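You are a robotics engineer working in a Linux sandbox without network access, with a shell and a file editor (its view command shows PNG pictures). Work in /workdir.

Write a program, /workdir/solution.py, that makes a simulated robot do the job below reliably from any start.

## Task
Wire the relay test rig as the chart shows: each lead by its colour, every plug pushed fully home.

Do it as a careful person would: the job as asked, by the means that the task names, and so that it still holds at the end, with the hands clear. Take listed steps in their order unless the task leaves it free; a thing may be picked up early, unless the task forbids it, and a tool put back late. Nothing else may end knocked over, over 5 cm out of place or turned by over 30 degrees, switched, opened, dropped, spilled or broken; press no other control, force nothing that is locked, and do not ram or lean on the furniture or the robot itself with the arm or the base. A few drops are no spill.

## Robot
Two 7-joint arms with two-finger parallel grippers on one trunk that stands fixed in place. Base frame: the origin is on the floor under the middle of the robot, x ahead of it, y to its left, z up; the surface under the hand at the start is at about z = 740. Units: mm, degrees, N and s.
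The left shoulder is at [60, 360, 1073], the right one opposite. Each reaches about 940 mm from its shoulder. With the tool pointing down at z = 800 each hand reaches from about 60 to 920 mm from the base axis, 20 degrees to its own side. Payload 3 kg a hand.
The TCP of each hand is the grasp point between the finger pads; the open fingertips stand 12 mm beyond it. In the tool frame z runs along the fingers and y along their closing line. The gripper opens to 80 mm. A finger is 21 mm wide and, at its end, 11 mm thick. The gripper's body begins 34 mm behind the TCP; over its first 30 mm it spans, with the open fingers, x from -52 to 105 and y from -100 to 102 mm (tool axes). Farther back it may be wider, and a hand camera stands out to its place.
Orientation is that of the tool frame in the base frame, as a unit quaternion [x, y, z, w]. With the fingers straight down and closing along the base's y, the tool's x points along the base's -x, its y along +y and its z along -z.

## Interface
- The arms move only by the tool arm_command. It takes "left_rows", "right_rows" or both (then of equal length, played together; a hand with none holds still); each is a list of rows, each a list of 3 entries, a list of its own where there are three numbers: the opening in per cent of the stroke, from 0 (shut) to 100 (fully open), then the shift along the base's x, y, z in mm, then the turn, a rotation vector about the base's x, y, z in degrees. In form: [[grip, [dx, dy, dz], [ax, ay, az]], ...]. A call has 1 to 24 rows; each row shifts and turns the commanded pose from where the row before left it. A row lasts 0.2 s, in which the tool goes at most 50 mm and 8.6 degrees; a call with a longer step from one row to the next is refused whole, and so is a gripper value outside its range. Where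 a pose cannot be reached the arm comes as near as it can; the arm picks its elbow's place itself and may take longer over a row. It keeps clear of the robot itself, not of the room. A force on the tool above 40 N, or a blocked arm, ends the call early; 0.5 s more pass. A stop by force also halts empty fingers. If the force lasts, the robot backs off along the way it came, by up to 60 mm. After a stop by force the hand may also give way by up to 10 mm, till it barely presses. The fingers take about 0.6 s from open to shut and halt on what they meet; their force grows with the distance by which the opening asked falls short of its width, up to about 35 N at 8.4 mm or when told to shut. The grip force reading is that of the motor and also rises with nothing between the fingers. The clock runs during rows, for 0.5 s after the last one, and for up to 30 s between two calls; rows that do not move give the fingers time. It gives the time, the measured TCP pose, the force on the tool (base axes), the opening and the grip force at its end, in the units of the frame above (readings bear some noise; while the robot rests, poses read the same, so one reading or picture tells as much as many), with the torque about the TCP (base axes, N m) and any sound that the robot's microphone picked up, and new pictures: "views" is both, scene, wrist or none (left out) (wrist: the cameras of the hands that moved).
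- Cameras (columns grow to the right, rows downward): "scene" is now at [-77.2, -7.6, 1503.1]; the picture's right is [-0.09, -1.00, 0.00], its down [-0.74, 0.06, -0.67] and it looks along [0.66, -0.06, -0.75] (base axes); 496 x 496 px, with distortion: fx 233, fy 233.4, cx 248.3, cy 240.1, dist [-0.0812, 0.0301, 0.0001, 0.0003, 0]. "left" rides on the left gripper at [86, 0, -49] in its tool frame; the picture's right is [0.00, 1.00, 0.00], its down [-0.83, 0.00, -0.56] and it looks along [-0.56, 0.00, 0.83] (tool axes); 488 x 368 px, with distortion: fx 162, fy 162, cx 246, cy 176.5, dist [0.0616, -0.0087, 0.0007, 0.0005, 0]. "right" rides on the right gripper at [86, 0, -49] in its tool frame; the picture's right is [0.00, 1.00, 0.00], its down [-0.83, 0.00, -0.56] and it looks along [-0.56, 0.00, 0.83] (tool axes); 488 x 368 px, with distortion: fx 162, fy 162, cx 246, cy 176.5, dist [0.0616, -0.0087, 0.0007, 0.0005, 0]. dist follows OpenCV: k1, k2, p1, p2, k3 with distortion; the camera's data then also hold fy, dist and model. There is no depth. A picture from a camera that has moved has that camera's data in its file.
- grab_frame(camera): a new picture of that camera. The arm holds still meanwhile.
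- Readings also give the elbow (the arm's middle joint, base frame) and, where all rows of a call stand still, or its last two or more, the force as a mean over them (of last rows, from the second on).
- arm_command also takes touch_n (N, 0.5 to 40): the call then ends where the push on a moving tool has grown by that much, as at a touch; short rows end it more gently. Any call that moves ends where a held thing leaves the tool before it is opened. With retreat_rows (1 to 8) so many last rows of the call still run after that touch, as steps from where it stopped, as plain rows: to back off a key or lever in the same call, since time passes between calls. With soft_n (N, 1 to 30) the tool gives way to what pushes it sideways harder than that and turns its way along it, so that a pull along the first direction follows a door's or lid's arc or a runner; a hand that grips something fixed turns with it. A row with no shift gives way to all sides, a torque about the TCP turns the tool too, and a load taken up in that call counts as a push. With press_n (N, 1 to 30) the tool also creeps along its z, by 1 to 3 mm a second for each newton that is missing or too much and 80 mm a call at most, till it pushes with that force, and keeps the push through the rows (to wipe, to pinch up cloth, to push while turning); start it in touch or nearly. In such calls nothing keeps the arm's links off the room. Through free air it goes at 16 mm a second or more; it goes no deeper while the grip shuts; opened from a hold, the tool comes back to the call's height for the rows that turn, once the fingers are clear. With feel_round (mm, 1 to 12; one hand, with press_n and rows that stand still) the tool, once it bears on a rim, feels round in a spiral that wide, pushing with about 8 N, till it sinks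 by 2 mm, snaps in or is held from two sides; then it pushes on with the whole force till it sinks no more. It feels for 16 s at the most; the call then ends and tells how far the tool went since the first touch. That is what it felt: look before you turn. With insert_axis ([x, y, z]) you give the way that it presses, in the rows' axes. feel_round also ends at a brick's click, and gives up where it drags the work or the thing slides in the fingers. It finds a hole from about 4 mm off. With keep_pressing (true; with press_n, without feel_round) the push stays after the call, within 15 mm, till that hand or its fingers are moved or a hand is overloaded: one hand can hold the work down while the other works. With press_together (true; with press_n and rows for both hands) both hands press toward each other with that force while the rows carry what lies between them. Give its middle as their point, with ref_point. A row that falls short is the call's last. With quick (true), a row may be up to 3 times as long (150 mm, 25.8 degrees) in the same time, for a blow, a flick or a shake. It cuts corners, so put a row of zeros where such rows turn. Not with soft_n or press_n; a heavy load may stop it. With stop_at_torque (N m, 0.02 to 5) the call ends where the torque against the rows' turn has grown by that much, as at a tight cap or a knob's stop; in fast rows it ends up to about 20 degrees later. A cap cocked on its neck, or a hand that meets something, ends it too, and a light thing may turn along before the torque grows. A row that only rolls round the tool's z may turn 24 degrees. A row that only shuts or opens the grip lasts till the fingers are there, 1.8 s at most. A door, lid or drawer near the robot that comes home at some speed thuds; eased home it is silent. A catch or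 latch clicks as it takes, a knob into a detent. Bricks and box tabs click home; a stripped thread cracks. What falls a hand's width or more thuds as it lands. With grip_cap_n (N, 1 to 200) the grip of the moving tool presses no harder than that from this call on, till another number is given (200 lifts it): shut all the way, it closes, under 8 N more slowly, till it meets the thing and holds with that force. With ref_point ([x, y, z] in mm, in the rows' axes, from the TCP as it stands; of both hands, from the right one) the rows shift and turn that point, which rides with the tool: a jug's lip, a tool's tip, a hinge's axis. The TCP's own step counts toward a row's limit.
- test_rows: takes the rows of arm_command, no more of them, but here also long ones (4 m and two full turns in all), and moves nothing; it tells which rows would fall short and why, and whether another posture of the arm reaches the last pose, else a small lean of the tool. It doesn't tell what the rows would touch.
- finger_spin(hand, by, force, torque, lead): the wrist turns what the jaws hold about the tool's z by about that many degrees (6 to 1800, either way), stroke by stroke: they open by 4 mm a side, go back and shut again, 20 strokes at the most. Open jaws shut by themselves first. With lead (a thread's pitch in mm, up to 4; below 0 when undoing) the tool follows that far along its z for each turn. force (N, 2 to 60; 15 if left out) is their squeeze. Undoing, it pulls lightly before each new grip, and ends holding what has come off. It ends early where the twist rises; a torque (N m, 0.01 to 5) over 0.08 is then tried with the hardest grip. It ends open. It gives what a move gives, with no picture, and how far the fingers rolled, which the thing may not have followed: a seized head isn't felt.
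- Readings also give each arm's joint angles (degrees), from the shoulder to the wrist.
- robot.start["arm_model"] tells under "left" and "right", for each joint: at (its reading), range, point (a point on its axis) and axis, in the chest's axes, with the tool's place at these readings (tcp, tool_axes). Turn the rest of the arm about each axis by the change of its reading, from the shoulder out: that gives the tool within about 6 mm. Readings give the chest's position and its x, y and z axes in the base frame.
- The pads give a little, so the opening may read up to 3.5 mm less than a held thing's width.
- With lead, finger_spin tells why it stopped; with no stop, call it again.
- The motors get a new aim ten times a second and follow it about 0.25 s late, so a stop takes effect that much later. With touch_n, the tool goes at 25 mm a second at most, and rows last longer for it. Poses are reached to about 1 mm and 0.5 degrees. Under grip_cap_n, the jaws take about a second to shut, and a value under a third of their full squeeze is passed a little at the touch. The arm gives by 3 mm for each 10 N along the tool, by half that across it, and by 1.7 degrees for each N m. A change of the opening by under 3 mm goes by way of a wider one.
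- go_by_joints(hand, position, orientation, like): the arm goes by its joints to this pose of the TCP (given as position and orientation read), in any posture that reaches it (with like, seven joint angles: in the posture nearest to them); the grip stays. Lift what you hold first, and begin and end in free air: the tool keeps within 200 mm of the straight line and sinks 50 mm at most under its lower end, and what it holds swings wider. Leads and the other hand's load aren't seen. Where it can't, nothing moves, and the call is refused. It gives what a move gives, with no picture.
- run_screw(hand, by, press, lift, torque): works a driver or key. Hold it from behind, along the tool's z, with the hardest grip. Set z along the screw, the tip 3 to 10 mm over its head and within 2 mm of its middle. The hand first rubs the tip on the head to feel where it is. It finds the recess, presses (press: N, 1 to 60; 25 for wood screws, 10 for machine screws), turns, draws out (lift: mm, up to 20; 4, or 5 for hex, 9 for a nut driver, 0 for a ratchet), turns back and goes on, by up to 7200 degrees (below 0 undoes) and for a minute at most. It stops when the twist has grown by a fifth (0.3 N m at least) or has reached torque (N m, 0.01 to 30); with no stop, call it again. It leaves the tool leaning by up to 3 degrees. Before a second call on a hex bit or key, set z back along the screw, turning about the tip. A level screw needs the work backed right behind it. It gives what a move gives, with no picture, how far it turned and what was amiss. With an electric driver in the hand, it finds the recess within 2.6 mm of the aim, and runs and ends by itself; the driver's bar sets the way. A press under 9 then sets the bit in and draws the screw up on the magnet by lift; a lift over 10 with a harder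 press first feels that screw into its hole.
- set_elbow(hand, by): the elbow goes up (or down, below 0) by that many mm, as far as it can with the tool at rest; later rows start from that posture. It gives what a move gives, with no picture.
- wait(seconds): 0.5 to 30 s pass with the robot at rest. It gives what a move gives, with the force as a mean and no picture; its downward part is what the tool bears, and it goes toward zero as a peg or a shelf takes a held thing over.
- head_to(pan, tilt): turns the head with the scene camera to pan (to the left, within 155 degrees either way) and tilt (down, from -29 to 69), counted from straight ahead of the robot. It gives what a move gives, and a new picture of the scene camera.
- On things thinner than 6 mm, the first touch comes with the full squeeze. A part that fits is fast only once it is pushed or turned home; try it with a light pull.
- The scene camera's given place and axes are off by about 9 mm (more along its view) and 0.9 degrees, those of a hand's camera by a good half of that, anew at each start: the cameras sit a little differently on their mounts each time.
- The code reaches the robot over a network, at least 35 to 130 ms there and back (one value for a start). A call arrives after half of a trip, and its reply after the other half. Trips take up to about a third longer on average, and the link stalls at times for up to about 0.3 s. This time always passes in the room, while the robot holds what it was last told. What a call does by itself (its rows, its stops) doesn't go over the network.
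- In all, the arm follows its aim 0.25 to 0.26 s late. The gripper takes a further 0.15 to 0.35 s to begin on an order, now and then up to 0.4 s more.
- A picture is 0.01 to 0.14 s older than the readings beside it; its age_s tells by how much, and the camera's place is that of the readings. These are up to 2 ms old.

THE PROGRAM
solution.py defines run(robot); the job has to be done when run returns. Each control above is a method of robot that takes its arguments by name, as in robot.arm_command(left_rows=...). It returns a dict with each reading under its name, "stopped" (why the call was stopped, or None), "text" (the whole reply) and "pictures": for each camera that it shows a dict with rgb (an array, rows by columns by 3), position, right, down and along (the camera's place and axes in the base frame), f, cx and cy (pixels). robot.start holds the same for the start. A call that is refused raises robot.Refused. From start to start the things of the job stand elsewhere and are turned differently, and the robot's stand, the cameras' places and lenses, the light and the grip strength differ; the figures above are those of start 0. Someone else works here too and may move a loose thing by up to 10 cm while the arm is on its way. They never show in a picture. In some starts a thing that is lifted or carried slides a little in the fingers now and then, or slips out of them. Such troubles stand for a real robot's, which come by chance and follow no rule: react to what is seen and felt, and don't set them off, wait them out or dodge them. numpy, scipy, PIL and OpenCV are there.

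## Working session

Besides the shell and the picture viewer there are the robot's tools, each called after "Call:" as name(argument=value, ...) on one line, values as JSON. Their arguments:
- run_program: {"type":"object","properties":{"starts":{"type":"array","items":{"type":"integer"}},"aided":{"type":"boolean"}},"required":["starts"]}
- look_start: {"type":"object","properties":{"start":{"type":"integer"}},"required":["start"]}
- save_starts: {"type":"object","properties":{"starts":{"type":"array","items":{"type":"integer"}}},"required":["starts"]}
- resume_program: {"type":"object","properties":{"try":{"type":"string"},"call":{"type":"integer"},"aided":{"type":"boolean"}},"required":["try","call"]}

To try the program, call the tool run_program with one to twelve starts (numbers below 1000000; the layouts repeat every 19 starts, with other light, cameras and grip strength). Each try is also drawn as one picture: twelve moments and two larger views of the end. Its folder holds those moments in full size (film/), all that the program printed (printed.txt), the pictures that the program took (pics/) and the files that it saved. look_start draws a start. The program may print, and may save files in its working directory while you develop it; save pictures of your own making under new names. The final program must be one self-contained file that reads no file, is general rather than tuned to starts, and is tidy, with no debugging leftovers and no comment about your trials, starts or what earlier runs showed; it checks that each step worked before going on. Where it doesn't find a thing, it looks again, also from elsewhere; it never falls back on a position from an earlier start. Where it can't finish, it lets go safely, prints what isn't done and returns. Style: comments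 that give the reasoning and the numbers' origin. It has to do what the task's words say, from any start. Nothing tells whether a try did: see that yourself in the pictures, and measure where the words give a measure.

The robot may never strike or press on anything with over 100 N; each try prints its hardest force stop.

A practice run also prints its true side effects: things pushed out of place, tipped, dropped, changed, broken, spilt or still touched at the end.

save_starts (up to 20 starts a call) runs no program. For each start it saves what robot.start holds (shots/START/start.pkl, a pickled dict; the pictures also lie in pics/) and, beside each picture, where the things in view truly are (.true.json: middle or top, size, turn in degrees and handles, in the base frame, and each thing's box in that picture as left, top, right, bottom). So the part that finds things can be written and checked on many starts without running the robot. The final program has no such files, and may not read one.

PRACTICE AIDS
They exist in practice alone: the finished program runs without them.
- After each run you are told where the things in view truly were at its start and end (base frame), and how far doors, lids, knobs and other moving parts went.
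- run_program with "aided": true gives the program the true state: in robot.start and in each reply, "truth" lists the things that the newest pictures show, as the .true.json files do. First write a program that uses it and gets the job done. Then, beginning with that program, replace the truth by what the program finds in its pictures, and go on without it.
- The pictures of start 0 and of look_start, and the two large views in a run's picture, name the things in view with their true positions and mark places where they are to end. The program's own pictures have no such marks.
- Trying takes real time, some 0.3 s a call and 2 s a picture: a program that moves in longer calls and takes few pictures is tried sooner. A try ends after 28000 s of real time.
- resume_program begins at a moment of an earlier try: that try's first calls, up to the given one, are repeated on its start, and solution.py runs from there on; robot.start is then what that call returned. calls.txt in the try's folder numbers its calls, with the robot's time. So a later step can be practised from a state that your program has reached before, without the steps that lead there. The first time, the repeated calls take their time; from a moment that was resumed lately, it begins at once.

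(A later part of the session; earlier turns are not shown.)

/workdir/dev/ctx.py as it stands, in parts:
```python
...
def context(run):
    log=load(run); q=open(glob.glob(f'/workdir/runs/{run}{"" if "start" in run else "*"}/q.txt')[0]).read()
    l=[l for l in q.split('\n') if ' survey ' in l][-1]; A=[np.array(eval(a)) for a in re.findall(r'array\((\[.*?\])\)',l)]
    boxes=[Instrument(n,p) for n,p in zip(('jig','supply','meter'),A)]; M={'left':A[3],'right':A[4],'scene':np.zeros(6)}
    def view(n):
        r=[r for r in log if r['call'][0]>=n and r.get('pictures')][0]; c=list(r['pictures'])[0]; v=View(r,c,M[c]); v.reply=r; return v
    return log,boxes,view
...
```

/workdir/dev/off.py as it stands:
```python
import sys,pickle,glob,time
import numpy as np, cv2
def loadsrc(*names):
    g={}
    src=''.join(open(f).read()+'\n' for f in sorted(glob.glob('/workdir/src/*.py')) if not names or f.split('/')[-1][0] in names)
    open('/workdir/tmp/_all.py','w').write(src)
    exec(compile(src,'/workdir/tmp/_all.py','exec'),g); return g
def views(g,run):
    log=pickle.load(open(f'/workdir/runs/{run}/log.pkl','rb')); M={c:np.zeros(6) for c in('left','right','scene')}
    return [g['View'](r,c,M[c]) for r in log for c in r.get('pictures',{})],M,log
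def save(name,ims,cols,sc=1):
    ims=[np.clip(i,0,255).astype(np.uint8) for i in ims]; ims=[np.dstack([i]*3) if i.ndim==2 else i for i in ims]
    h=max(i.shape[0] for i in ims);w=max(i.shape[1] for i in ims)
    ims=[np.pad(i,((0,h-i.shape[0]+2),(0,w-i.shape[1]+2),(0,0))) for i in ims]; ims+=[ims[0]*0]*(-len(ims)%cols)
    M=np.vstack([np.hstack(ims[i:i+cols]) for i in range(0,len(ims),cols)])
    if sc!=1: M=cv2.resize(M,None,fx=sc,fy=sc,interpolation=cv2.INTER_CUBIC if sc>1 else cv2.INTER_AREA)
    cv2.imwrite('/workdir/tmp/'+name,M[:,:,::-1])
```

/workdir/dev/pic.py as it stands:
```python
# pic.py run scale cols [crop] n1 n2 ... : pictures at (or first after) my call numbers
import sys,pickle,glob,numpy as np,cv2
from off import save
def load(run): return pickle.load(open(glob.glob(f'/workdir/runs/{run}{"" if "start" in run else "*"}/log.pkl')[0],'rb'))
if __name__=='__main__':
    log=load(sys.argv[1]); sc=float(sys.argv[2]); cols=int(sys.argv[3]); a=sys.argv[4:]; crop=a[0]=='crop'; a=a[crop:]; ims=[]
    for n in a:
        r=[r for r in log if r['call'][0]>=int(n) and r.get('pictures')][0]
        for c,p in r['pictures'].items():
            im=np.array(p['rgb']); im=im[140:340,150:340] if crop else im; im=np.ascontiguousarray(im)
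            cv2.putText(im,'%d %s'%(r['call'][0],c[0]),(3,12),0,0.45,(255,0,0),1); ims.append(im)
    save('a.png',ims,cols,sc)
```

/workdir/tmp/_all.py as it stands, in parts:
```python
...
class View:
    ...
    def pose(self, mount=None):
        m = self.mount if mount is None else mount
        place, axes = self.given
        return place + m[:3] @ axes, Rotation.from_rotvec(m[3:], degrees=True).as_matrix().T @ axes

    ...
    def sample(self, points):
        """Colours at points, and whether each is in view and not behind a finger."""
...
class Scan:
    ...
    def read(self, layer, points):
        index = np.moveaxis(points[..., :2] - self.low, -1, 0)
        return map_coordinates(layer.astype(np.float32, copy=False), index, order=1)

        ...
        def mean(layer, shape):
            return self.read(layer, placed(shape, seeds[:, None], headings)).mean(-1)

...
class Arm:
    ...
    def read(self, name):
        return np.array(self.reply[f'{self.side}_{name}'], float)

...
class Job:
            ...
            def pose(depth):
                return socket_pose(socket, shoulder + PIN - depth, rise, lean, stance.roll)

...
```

Call:
run_program(starts=[0,2,6,7,14,18], aided=true)

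```text
start 0: the program ran to its end; ended at 934 s after 695 calls; force stops 0; side effects: none; picture: runs/020_start0/film.png
truly, at the start (base frame, mm): red test lead middle [428.0, 120.0, 744.0]; red banana plug middle [442.0, 355.0, 746.0], turned -1.0 degrees; red banana plug middle [369.0, -106.0, 746.0], turned -29.0 degrees; blue test lead middle [420.0, 104.0, 743.0]; blue banana plug middle [389.0, 334.0, 746.0], turned 8.0 degrees; blue banana plug middle [411.0, -130.0, 746.0], turned 175.0 degrees; green test lead middle [440.0, -40.0, 742.0]; green banana plug middle [456.0, 196.0, 746.0], turned -159.0 degrees; green banana plug middle [423.0, -277.0, 746.0], turned 144.0 degrees; yellow test lead middle [490.0, 22.0, 742.0]; yellow banana plug middle [490.0, 259.0, 746.0], turned -153.0 degrees; yellow banana plug middle [489.0, -215.0, 746.0], turned 130.0 degrees; black test lead middle [522.0, 90.0, 742.0]; black banana plug middle [521.0, 327.0, 746.0], turned -20.0 degrees; black banana plug middle [524.0, -147.0, 746.0], turned 13.0 degrees; bench supply middle [673.0, 270.0, 802.0], turned -92.0 degrees
truly, at the end (base frame, mm): red test lead middle [511.0, 203.0, 788.0]; red banana plug middle [568.0, 228.0, 792.0], turned 88.0 degrees; red banana plug middle [598.0, 98.0, 792.0], turned -93.0 degrees; blue test lead middle [522.0, 31.0, 784.0]; blue banana plug middle [587.0, -61.0, 792.0], turned -95.0 degrees; blue banana plug middle [570.0, -67.0, 748.0], turned 88.0 degrees; green test lead middle [464.0, 225.0, 765.0]; green banana plug middle [571.0, 318.0, 792.0], turned -104.0 degrees; green banana plug middle [600.0, 138.0, 792.0], turned 90.0 degrees; yellow test lead middle [454.0, -113.0, 764.0];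 yellow banana plug middle [590.0, -21.0, 792.0], turned 101.0 degrees; yellow banana plug middle [550.0, -236.0, 792.0], turned 139.0 degrees; black test lead middle [502.0, 129.0, 788.0]; black banana plug middle [570.0, 273.0, 792.0], turned -92.0 degrees; black banana plug middle [595.0, 59.0, 792.0], turned 85.0 degrees; bench supply middle [673.0, 270.0, 802.0], turned -92.0 degrees
Not done: blue plug not home in meter LO

start 2: the program ran to its end; ended at 572 s after 441 calls; force stops 0; side effects: red lead a on the floor; red lead b on the floor; blue lead a on the floor; blue lead b on the floor; green lead a on the floor; green lead b on the floor; picture: runs/020_start2/film.png
truly, at the start (base frame, mm): red test lead middle [562.0, -75.0, 746.0]; red banana plug middle [509.0, 157.0, 746.0], turned -171.0 degrees; red banana plug middle [610.0, -306.0, 746.0], turned -170.0 degrees; blue test lead middle [451.0, 84.0, 742.0]; blue banana plug middle [475.0, 319.0, 746.0], turned -18.0 degrees; blue banana plug middle [430.0, -153.0, 746.0], turned 27.0 degrees; green test lead middle [508.0, 61.0, 742.0]; green banana plug middle [542.0, 296.0, 746.0], turned 178.0 degrees; green banana plug middle [474.0, -173.0, 746.0], turned 131.0 degrees; yellow test lead middle [584.0, -64.0, 744.0]; yellow banana plug middle [557.0, 164.0, 746.0], turned 170.0 degrees; yellow banana plug middle [569.0, -299.0, 746.0], turned -175.0 degrees; black test lead middle [597.0, 89.0, 742.0]; black banana plug middle [597.0, 325.0, 746.0], turned -17.0 degrees; black banana plug middle [599.0, -148.0, 746.0], turned 26.0 degrees; milliohm meter middle [774.0, -203.0, 802.0], turned -86.0 degrees
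truly, at the end (base frame, mm): red test lead middle [476.0, -243.0, 6.0]; green test lead middle [429.0, -307.0, 3.0]; yellow test lead middle [541.0, -148.0, 765.0]; yellow banana plug middle [636.0, -27.0, 792.0], turned 95.0 degrees; yellow banana plug middle [674.0, -254.0, 792.0], turned -63.0 degrees; black test lead middle [547.0, 161.0, 765.0]; black banana plug middle [691.0, 254.0, 792.0], turned 93.0 degrees; black banana plug middle [638.0, 53.0, 792.0], turned 117.0 degrees
Not done: green plug not home in supply EARTH; green plug not home in jig EARTH; red plug not home in supply PLUS; red plug not home in jig A1; blue plug not home in jig NO; blue plug not home in meter LO

start 6: the program ran to its end; ended at 957 s after 700 calls; force stops 0; side effects: none; picture: runs/020_start6/film.png
truly, at the start (base frame, mm): red test lead middle [423.0, -157.0, 742.0]; red banana plug middle [403.0, 79.0, 746.0], turned -150.0 degrees; red banana plug middle [444.0, -393.0, 746.0], turned 38.0 degrees; blue test lead middle [438.0, 5.0, 742.0]; blue banana plug middle [430.0, 241.0, 746.0], turned -11.0 degrees; blue banana plug middle [448.0, -232.0, 746.0], turned 35.0 degrees; green test lead middle [477.0, -25.0, 742.0]; green banana plug middle [471.0, 212.0, 746.0], turned -147.0 degrees; green banana plug middle [481.0, -262.0, 746.0], turned 144.0 degrees; yellow test lead middle [527.0, 21.0, 742.0]; yellow banana plug middle [524.0, 257.0, 746.0], turned -153.0 degrees; yellow banana plug middle [529.0, -216.0, 746.0], turned 130.0 degrees; black test lead middle [570.0, 98.0, 742.0]; black banana plug middle [565.0, 334.0, 746.0], turned -19.0 degrees; black banana plug middle [577.0, -139.0, 746.0], turned 15.0 degrees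; milliohm meter middle [719.0, -284.0, 802.0], turned -95.0 degrees
truly, at the end (base frame, mm): red test lead middle [521.0, 72.0, 767.0]; red banana plug middle [641.0, 159.0, 792.0], turned 97.0 degrees; red banana plug middle [650.0, 22.0, 792.0], turned 97.0 degrees; blue test lead middle [520.0, -198.0, 764.0]; blue banana plug middle [617.0, -280.0, 792.0], turned -94.0 degrees; green test lead middle [510.0, 131.0, 765.0]; green banana plug middle [616.0, 246.0, 792.0], turned 119.0 degrees; green banana plug middle [645.0, 62.0, 792.0], turned 98.0 degrees; yellow test lead middle [524.0, -205.0, 764.0]; yellow banana plug middle [615.0, -325.0, 792.0], turned 90.0 degrees; black test lead middle [526.0, 76.0, 767.0]; black banana plug middle [630.0, 203.0, 792.0], turned 113.0 degrees; black banana plug middle [655.0, -18.0, 792.0], turned -95.0 degrees; milliohm meter middle [721.0, -287.0, 802.0], turned -94.0 degrees
The rig is wired as the chart shows.

start 7: the program ran to its end; ended at 945 s after 739 calls; force stops 0; side effects: none; picture: runs/020_start7/film.png
truly, at the start (base frame, mm): red test lead middle [345.0, -87.0, 742.0]; red banana plug middle [347.0, 150.0, 746.0], turned -155.0 degrees; red banana plug middle [344.0, -324.0, 746.0], turned 33.0 degrees; blue test lead middle [405.0, -53.0, 742.0]; blue banana plug middle [432.0, 182.0, 746.0], turned -37.0 degrees; blue banana plug middle [383.0, -289.0, 746.0], turned 36.0 degrees; green test lead middle [453.0, -220.0, 743.0]; green banana plug middle [477.0, 14.0, 749.0], turned -18.0 degrees; green banana plug middle [469.0, -456.0, 746.0], turned 10.0 degrees; yellow test lead middle [499.0, -143.0, 743.0]; yellow banana plug middle [458.0, 89.0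, 746.0], turned -168.0 degrees; yellow banana plug middle [561.0, -371.0, 746.0], turned 180.0 degrees; black test lead middle [492.0, -57.0, 742.0]; black banana plug middle [472.0, 179.0, 746.0], turned 14.0 degrees; black banana plug middle [515.0, -293.0, 746.0], turned 12.0 degrees; bench supply middle [688.0, 115.0, 802.0], turned -80.0 degrees
truly, at the end (base frame, mm): red test lead middle [480.0, -16.0, 766.0]; red banana plug middle [595.0, 52.0, 792.0], turned -144.0 degrees; red banana plug middle [618.0, -62.0, 792.0], turned 86.0 degrees; blue test lead middle [474.0, -282.0, 766.0]; blue banana plug middle [604.0, -222.0, 792.0], turned -98.0 degrees; blue banana plug middle [589.0, -367.0, 792.0], turned 85.0 degrees; green test lead middle [496.0, 9.0, 768.0]; green banana plug middle [579.0, 140.0, 792.0], turned -140.0 degrees; green banana plug middle [622.0, -23.0, 792.0], turned 86.0 degrees; yellow test lead middle [516.0, -276.0, 785.0]; yellow banana plug middle [585.0, -412.0, 792.0], turned 84.0 degrees; yellow banana plug middle [607.0, -182.0, 792.0], turned -98.0 degrees; black test lead middle [502.0, -55.0, 766.0]; black banana plug middle [587.0, 96.0, 792.0], turned -79.0 degrees; black banana plug middle [561.0, -219.0, 750.0], turned -27.0 degrees; milliohm meter middle [692.0, -377.0, 802.0], turned -96.0 degrees
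Not done: black plug not home in jig A2

start 14: the program ran to its end; ended at 664 s after 490 calls; force stops 0; side effects: red lead a on the floor; red lead b on the floor; blue lead a on the floor; blue lead b on the floor; picture: runs/020_start14/film.png
truly, at the start (base frame, mm): red test lead middle [578.0, -70.0, 743.0]; red banana plug middle [539.0, 159.0, 747.0], turned 117.0 degrees; red banana plug middle [578.0, -306.0, 746.0], turned 13.0 degrees; blue test lead middle [586.0, 155.0, 743.0]; blue banana plug middle [588.0, 390.0, 746.0], turned -151.0 degrees; blue banana plug middle [646.0, -65.0, 747.0], turned -56.0 degrees; green test lead middle [619.0, -9.0, 742.0]; green banana plug middle [628.0, 229.0, 746.0], turned -159.0 degrees; green banana plug middle [609.0, -245.0, 746.0], turned 133.0 degrees; yellow test lead middle [660.0, -9.0, 742.0]; yellow banana plug middle [673.0, 227.0, 746.0], turned -154.0 degrees; yellow banana plug middle [647.0, -246.0, 746.0], turned 104.0 degrees; black test lead middle [729.0, 69.0, 742.0]; black banana plug middle [723.0, 306.0, 746.0], turned -19.0 degrees; black banana plug middle [737.0, -167.0, 746.0], turned 15.0 degrees; milliohm meter middle [890.0, -221.0, 802.0], turned -90.0 degrees
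truly, at the end (base frame, mm): red test lead middle [520.0, 272.0, 5.0]; blue test lead middle [413.0, -335.0, 4.0]; blue banana plug middle [436.0, -506.0, 8.0], turned 41.0 degrees; green test lead middle [616.0, 205.0, 766.0]; green banana plug middle [740.0, 301.0, 792.0], turned 89.0 degrees; green banana plug middle [735.0, 121.0, 792.0], turned 107.0 degrees; yellow test lead middle [655.0, -160.0, 765.0]; yellow banana plug middle [754.0, -38.0, 792.0], turned 99.0 degrees; yellow banana plug middle [787.0, -266.0, 792.0], turned 90.0 degrees; black test lead middle [650.0, 112.0, 754.0]; black banana plug middle [737.0, 297.0, 746.0], turned 156.0 degrees; black banana plug middle [745.0, 42.0, 792.0], turned -96.0 degrees
Not done: black plug not home in supply MINUS; red plug not home in supply PLUS; red plug not home in jig A1; blue plug not home in jig NO; blue plug not home in meter LO

start 18: the program ran to its end; ended at 1354 s after 1071 calls; force stops 0; side effects: none; picture: runs/020_start18/film.png
truly, at the start (base frame, mm): red test lead middle [366.0, 44.0, 742.0]; red banana plug middle [364.0, 281.0, 746.0], turned -155.0 degrees; red banana plug middle [367.0, -193.0, 746.0], turned 37.0 degrees; blue test lead middle [466.0, 168.0, 742.0]; blue banana plug middle [470.0, 405.0, 746.0], turned -13.0 degrees; blue banana plug middle [464.0, -69.0, 746.0], turned 15.0 degrees; green test lead middle [417.0, -52.0, 742.0]; green banana plug middle [459.0, 182.0, 746.0], turned -162.0 degrees; green banana plug middle [374.0, -284.0, 746.0], turned 138.0 degrees; yellow test lead middle [518.0, 157.0, 745.0]; yellow banana plug middle [550.0, 391.0, 746.0], turned -28.0 degrees; yellow banana plug middle [459.0,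 -71.0, 759.0], turned 9.0 degrees; black test lead middle [502.0, 49.0, 742.0]; black banana plug middle [486.0, 286.0, 746.0], turned -26.0 degrees; black banana plug middle [519.0, -187.0, 746.0], turned 25.0 degrees; bench supply middle [673.0, 256.0, 802.0], turned -93.0 degrees
truly, at the end (base frame, mm): red test lead middle [439.0, 168.0, 763.0]; red banana plug middle [567.0, 217.0, 792.0], turned 86.0 degrees; red banana plug middle [549.0, 79.0, 792.0], turned 91.0 degrees; blue test lead middle [443.0, -116.0, 766.0]; blue banana plug middle [548.0, -81.0, 792.0], turned 92.0 degrees; blue banana plug middle [578.0, -205.0, 792.0], turned -118.0 degrees; green test lead middle [453.0, 196.0, 763.0]; green banana plug middle [572.0, 307.0, 792.0], turned 87.0 degrees; green banana plug middle [548.0, 119.0, 792.0], turned -90.0 degrees; yellow test lead middle [447.0, -132.0, 775.0]; yellow banana plug middle [549.0, -42.0, 792.0], turned -89.0 degrees; yellow banana plug middle [557.0, -245.0, 792.0], turned -118.0 degrees; black test lead middle [447.0, 160.0, 763.0]; black banana plug middle [570.0, 262.0, 792.0], turned 107.0 degrees; black banana plug middle [549.0, 39.0, 792.0], turned 111.0 degrees; bench supply middle [673.0, 256.0, 802.0], turned -93.0 degrees
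The rig is wired as the chart shows.
```

```bash
cd /workdir; cat > dev/sum.sh <<'E'
#!/bin/bash
# short story of a run
grep -E 'GRIP|SETBACK|SEARCH|  IN|spot|!|heard|Traceback|Error' $1/q.txt | grep -v 'heard pop' | sed -E "s/\('true'.*//; s/ +/ /g; s/ 746\. ?//; s/ 756\.7//; s/arm_command stopped in row//; s/\(the readings.*//" | cut -c1-${2:-110} | awk '{ if ($0 ~ /GRIP|SEARCH/) printf "\n%s", $0; else {sub(/^\[[0-9]+\]/,""); printf " |%s", $0} } END {print ""}'
E
chmod +x dev/sum.sh; for s in 2 14; do dev/sum.sh runs/020_start$s; done
```

```text
[43] 68 GRIP spread green [540.7 286.4] 81 left 0 supply 0 | spot [455.1 526.] 75.0 cost 0.0
[69] 36 GRIP spread blue [ 432. -141.6] -96 right 0 meter 1 | spot [ 455.1 -474.] -90.0 cost 0.0 | heard thud, thud | heard thud, thud, thud
[99] 136 GRIP spread yellow [ 568.8 -290.1] -88 right 0 meter 2 | spot [ 499.1 -474.] -90.0 cost 0.0
[124] 104 GRIP spread black [597.4 316.1] 90 left 70 supply 1 | spot [543.1 526.] 90.0 cost 0.0
[155] 206 GRIP fetch black [589.1 73.8] -81 left -70 jig 2 | spot [532.1 113.5] -60.0 cost 0.9
[175] 233 GRIP plug black [533.5 114.5] -56 left 0 jig 2 | IN True 
[206] 276 GRIP spread red [399.6 -19.3] 170 left 180 supply 2 | SETBACK
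[214] 287 GRIP fetch yellow [569. -25.3] 80 left 70 jig 4 | spot [510.1 -74.] 75.0 cost 0.9 | heard thud, thud
[236] 173 GRIP plug yellow [515.3 -76.2] 63 right 0 jig 4 | IN True 
[271] 364 GRIP plug yellow [ 489.5 -396.7] -82 right 0 meter 2 | IN True 
[302] 320 GRIP plug black [397.4 -43.7] 90 left 0 supply 1 | SETBACK
[320] 428 GRIP plug black [523.2 429.] 78 left 0 supply 1 | IN True 
[350] SEARCH
[364] SEARCH
[382] SEARCH
[400] SEARCH

[43] 65 GRIP spread green [626.7 219.3] 88 left 0 supply 0 | spot [590.5 519.8] 90.0 cost 0.0
[70] 98 GRIP spread red [556.5 176.6] 120 left 0 supply 2 | spot [546.5 519.8] 120.0 cost 0.0
[97] 133 GRIP spread blue [614.2 289.6] -64 left -70 meter 1 | spot [ 546.5 -380.2] -105.0 cost 2.5 | heard thud, thud
[126] 34 GRIP spread yellow [ 647.1 -236.7] -94 right 0 meter 2 | spot [ 590.5 -480.2] -90.0 cost 0.0
[157] 206 GRIP fetch black [ 736.8 -158.1] -88 right -110 jig 2 | spot [ 656.5 -230.2] -75.0 cost 1.3
[180] 237 GRIP plug black [ 648.9 -220.8] -78 right 0 jig 2 | IN True 
[211] 282 GRIP plug yellow [649. -27.7] 81 right 0 jig 4 | SETBACK
[220] 296 GRIP fetch yellow [648.9 -28.] 80 right 70 jig 4 | spot [667.5 -67.7] 60.0 cost 0.7 | SETBACK
[237] 319 GRIP plug yellow [671.9 -40.] 41 right 0 jig 4 | IN True 
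[270] 175 GRIP plug green [608.4 97.9] -97 left 0 jig 0 | IN True  | ! arm_command ['left hand out of reach, approached as far as the arm can: row 4 (row 4: joint 5, 6 at it
[312] 437 GRIP plug black [480.9 80.6] 105 left 0 supply 1 | SETBACK
[320] 450 GRIP plug green [586.7 483.2] 82 left 0 supply 0 | IN True 
[357] 378 GRIP plug yellow [ 591.7 -417.3] -90 right 0 meter 2 | heard thud, thud | IN True 
[397] SEARCH
[411] SEARCH
[429] SEARCH
[447] SEARCH
```

View /workdir/runs/020_start2/film.png

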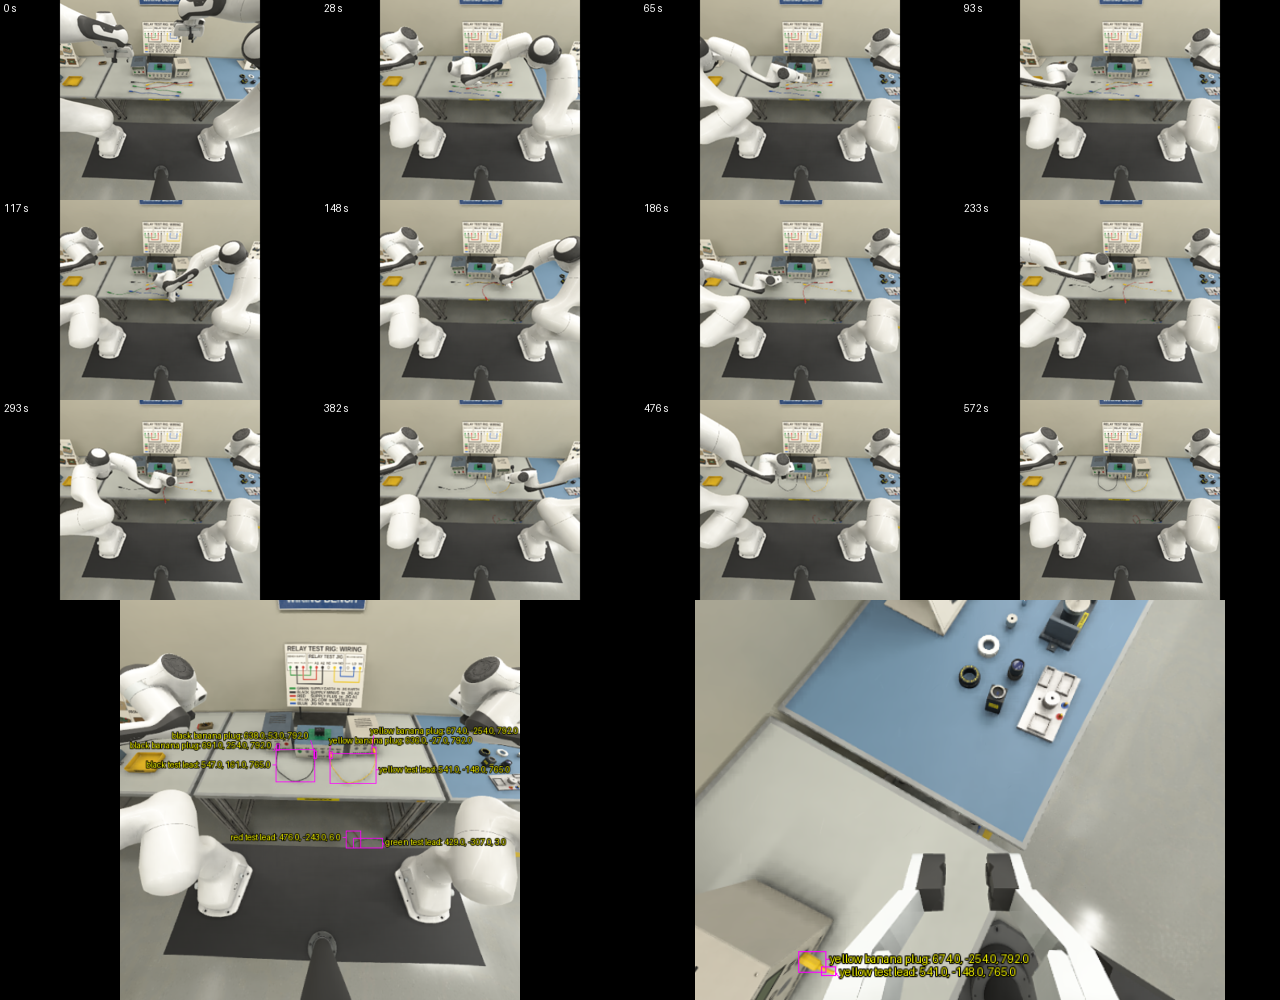

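```bash
cd /workdir/dev; cat > top.py <<'E'
# top.py run n1 n2 ... : hand pictures rectified onto the table
from ctx import *
run=sys.argv[1]; log,boxes,view=context(run); m=np.mean([b.pose[:2] for b in boxes],0); ims=[]
ns=[int(a) for a in sys.argv[2:]]
if not ns or ns[0]<0:
    q=open(f'/workdir/runs/{run}/q.txt').read(); R=[int(a) for a in re.findall(r'\[(\d+)\]   ranked',q)]
    ns=R[-ns[0]-1:-ns[1] if len(ns)>1 else None] if ns else R
for n in ns:
    x,y=np.meshgrid(m[0]+np.arange(60,-340,-2.),m[1]+np.arange(620,-620,-2.),indexing='ij'); P=np.stack([x,y,np.full_like(x,744)],-1)
    im=np.zeros(x.shape+(3,)); 
    for r in [r for r in log if r['call'][0]<=n and r.get('pictures')][-2:]:
        v=view(r['call'][0]); rgb,seen=v.sample(P); e=v.pose()[0]; seen&=np.linalg.norm(P-e,axis=-1)<2.3*(e[2]-744); im[seen]=rgb[seen]
    im=np.ascontiguousarray(np.clip(im,0,255).astype(np.uint8)); cv2.putText(im,str(n),(3,12),0,0.45,(255,0,0),1); ims.append(im)
save('a.png',ims,3,1)
E
python3 top.py 020_start2 43 54 69 80 99 124 155 206 214; cp ../tmp/a.png ../tmp/b.png; python3 top.py 020_start14 43 70 97 126 157 211 312 357 397; sed -n '/GRIP spread blue/,/GRIP spread yel/p' ../runs/020_start2/q.txt | cut -c1-200
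```

```text
[69] 36 GRIP spread blue [ 432.  -141.6  746. ] -96 right 0 meter 1
[78]   sighted [(array([ 430.9, -144.6,  746. ]), -95, 1.16)] 0.0
[81]   sighted [(array([ 430.6, -144.5,  746. ]), -95, 1.19)] 0.01
[82]   spot [ 455.1 -474.   756.7] -90.0 cost 0.0
[84]   down [-0.1  0.3  0.2] [0.9 1.3 0.3]
[85]   shut 13.1 30.0 [-0.3 -0.1 -0.2] [-0.1  0.2  0.1]
[88]     heard thud, thud
[91]     heard thud, thud, thud
[99]   ranked [('yel', -290, 'r', 0, 's', 0.2, 0.2), ('bla', 316, 'l', 70, 's', 0.4, 0.4), ('red', -300, 'r', -70, 'f', 1.5, 5.1), ('yel', 156, 'l', 70, 'f', 1.6, 5.3), ('blu', 310, 'l', 0, 'p', 1.6, 
[99] 136 GRIP spread yellow [ 568.8 -290.1  746. ] -88 right 0 meter 2
```

View /workdir/tmp/b.png

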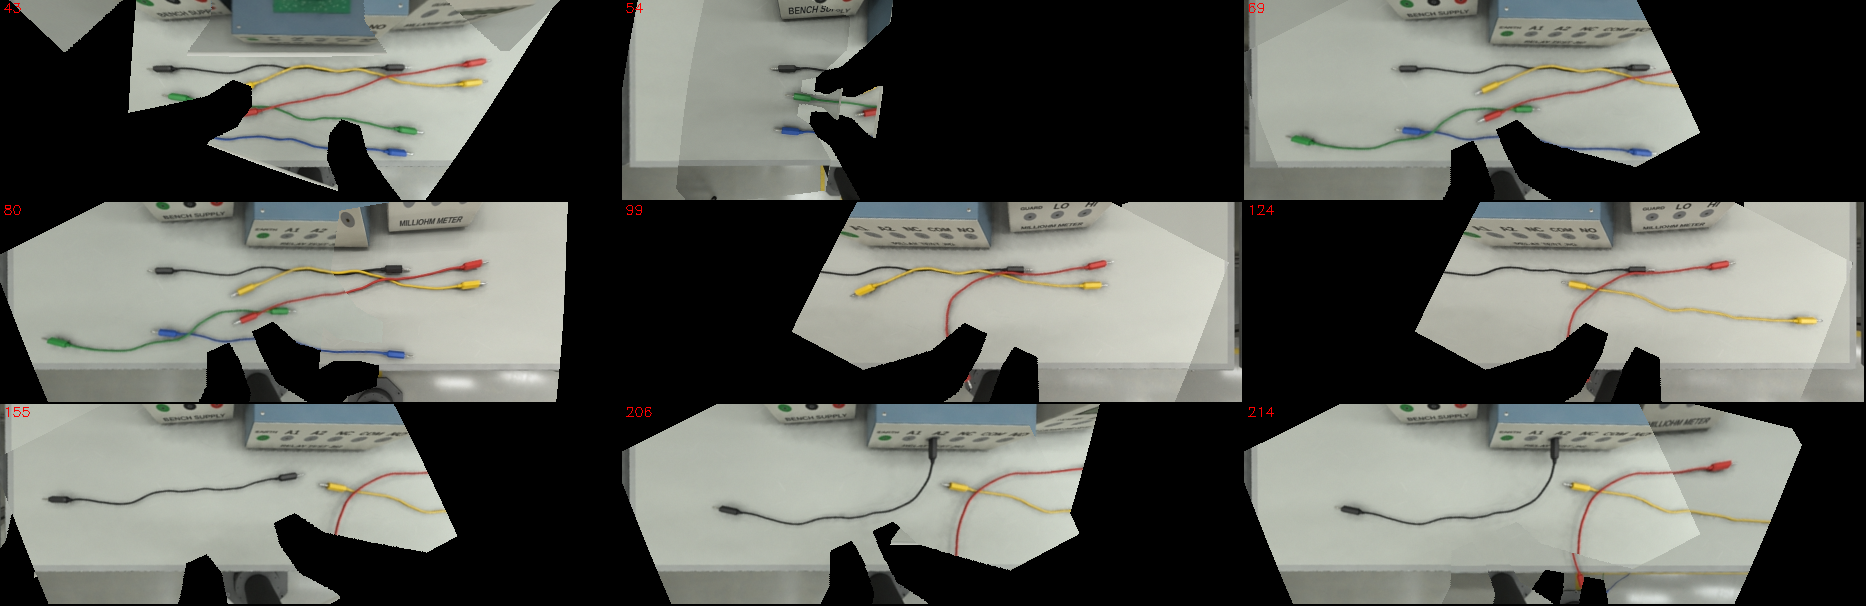

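View /workdir/tmp/a.png

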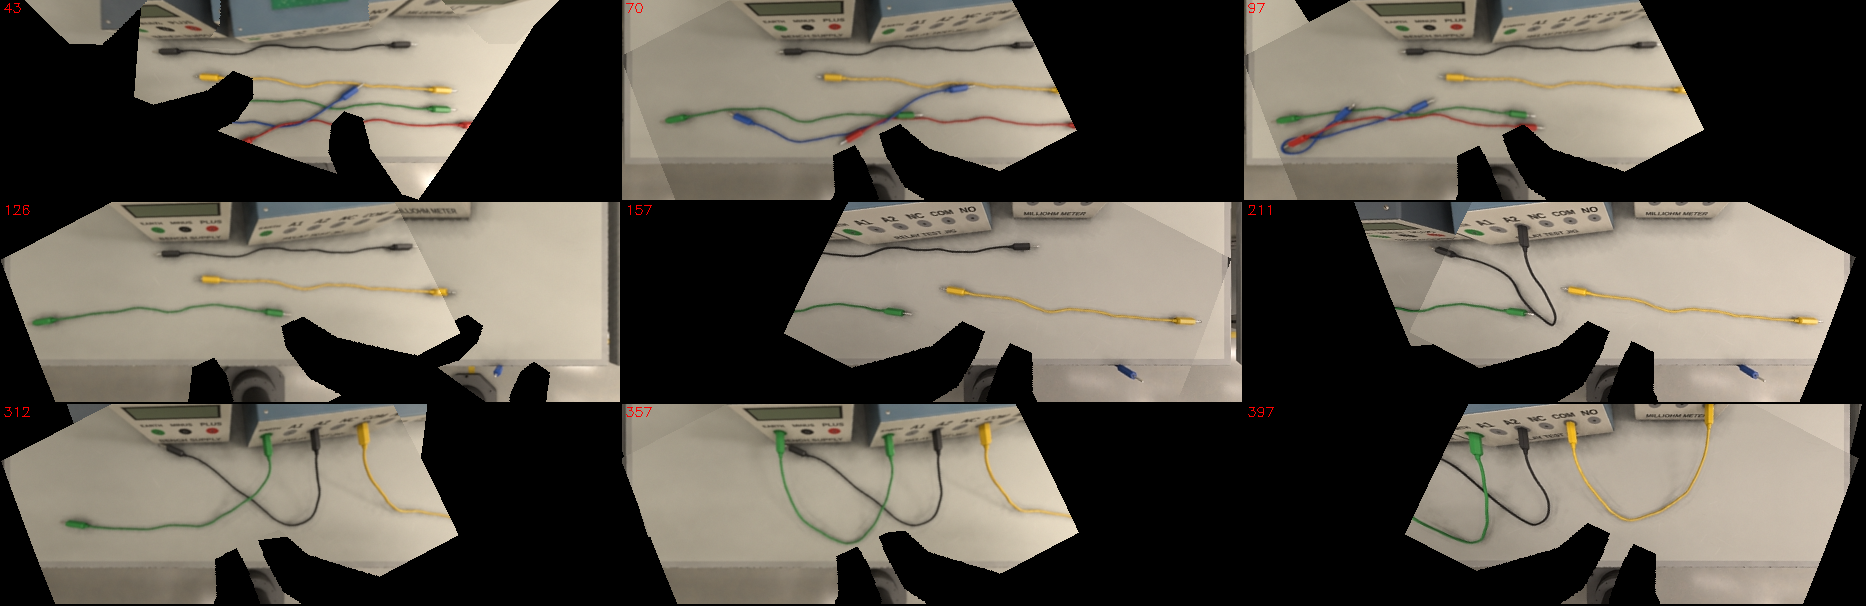

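```bash
cd /workdir; for s in 0 7; do dev/sum.sh runs/020_start$s 90; done; cd dev; python3 top.py 020_start0; cp ../tmp/a.png ../tmp/b.png; python3 top.py 020_start7
```

```text
[43] 65 GRIP spread red [442.7 345.7] 92 left 0 supply 2 | spot [361.2 539.4] 90.0 cost 0.0
[70] 100 GRIP spread green [455.5 187.1] 86 left 0 supply 0 | spot [405.2 539.4] 90.0 cost 0.0
[96] 34 GRIP spread blue [414.8 -72.9] -91 right 0 meter 1 | spot [ 361.2 -460.6] -90.0 cost 0.0
[127] 141 GRIP spread black [521.2 317.3] 90 left 70 supply 1 | spot [449.2 539.4] 75.0 cost 0.6
[158] 183 GRIP spread yellow [ 488.3 -206.3] -90 right -70 meter 2 | spot [ 416.2 -460.6] -135.0 cost 0.7
[190] 256 GRIP plug green [423.1 87.4] -87 right 0 jig 0 | IN True 
[225] 311 GRIP fetch yellow [489.2 -28.6] 73 right 110 jig 4 | spot [438.2 -60.6] 60.0 cost 0.8
[246] 339 GRIP plug red [ 344.9 -288.6] -117 right 0 jig 1 | IN True 
[282] 391 GRIP plug black [ 441.4 -104.2] -53 right 0 jig 2 | IN True 
[319] 444 GRIP plug yellow [433.3 -59.1] 58 right 0 jig 4 | IN True 
[356] 221 GRIP plug blue [407.1 154.5] 76 left 0 jig 5 | IN True 
[398] 503 GRIP plug yellow [ 415.9 -384.1] -88 right 0 meter 2 | IN True 
[436] 563 GRIP plug green [408.5 483.7] 90 left 0 supply 0 | IN True 
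[472] 656 GRIP plug red [337.4 159.6] 103 left 0 supply 2 | IN True 
[513] 714 GRIP fetch black [434.8 136.2] 111 left 70 supply 1 | spot [405.2 139.4] 90.0 cost 1.0
[539] 748 GRIP plug black [411.3 130.9] 105 left 0 supply 1 | IN True 
[574] SEARCH
[596] SEARCH
[615] SEARCH
[633] SEARCH

[43] 65 GRIP spread red [345.7 140.3] 90 left 0 supply 2 | spot [383.7 368.6] 90.0 cost 0.0
[70] 33 GRIP spread blue [ 384. -279.] -96 right 0 meter 1 | spot [ 383.7 -631.4] -90.0 cost 0.0
[104] 103 GRIP spread black [471.6 169.] 96 left 0 supply 1 | spot [471.7 368.6] 90.0 cost 0.0
[135] 176 GRIP spread green [476.6 7.9] 82 left 0 supply 0 | spot [427.7 368.6] 90.0 cost 0.0
[163] 210 GRIP plug yellow [495.8 4.2] -70 left 0 jig 4 | IN True 
[197] 144 GRIP plug green [447.3 -85.4] -86 right 0 jig 0 | IN True 
[239] 308 GRIP plug red [353.8 -85.] -96 right 0 jig 1 | IN True 
[279] 364 GRIP plug blue [ 398.6 -178.4] 88 right 0 jig 5 | spot [ 449.7 -143.9] 60.0 cost 1.0
[309] 405 GRIP plug blue [ 446. -142.6] 59 right 0 jig 5 | !  5 (right hand): the arm was blocked (forearm on something outside); the commanded | SETBACK
[334] 258 GRIP plug blue [ 446.2 -142.2] 59 left 0 jig 5 | IN True 
[377] 490 GRIP plug red [385. 295.5] 104 left 0 supply 2 | IN True 
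[412] 538 GRIP plug green [431.9 349.4] 92 left 0 supply 0 | IN True 
[446] 584 GRIP fetch black [469.5 166.1] 99 left 110 supply 1 | spot [405.7 118.6] 105.0 cost 1.4
[467] 611 GRIP fetch yellow [428.6 199.7] 99 left 70 meter 2 | spot [383.7 93.6] 75.0 cost 1.9
[492] 640 GRIP plug black [406.4 121.6] 111 left 0 supply 1 | IN True 
[534] 433 GRIP plug blue [ 383.8 -583.2] -95 right 0 meter 1 | IN True 
[568] 739 GRIP plug yellow [374.3 147.3] 111 right 0 meter 2 | IN True 
[611] SEARCH
[634] SEARCH
[654] SEARCH
[672] 872 GRIP plug black [ 298.8 -112.3] -103 right 0 jig 2 | SETBACK
[680] SEARCH
```

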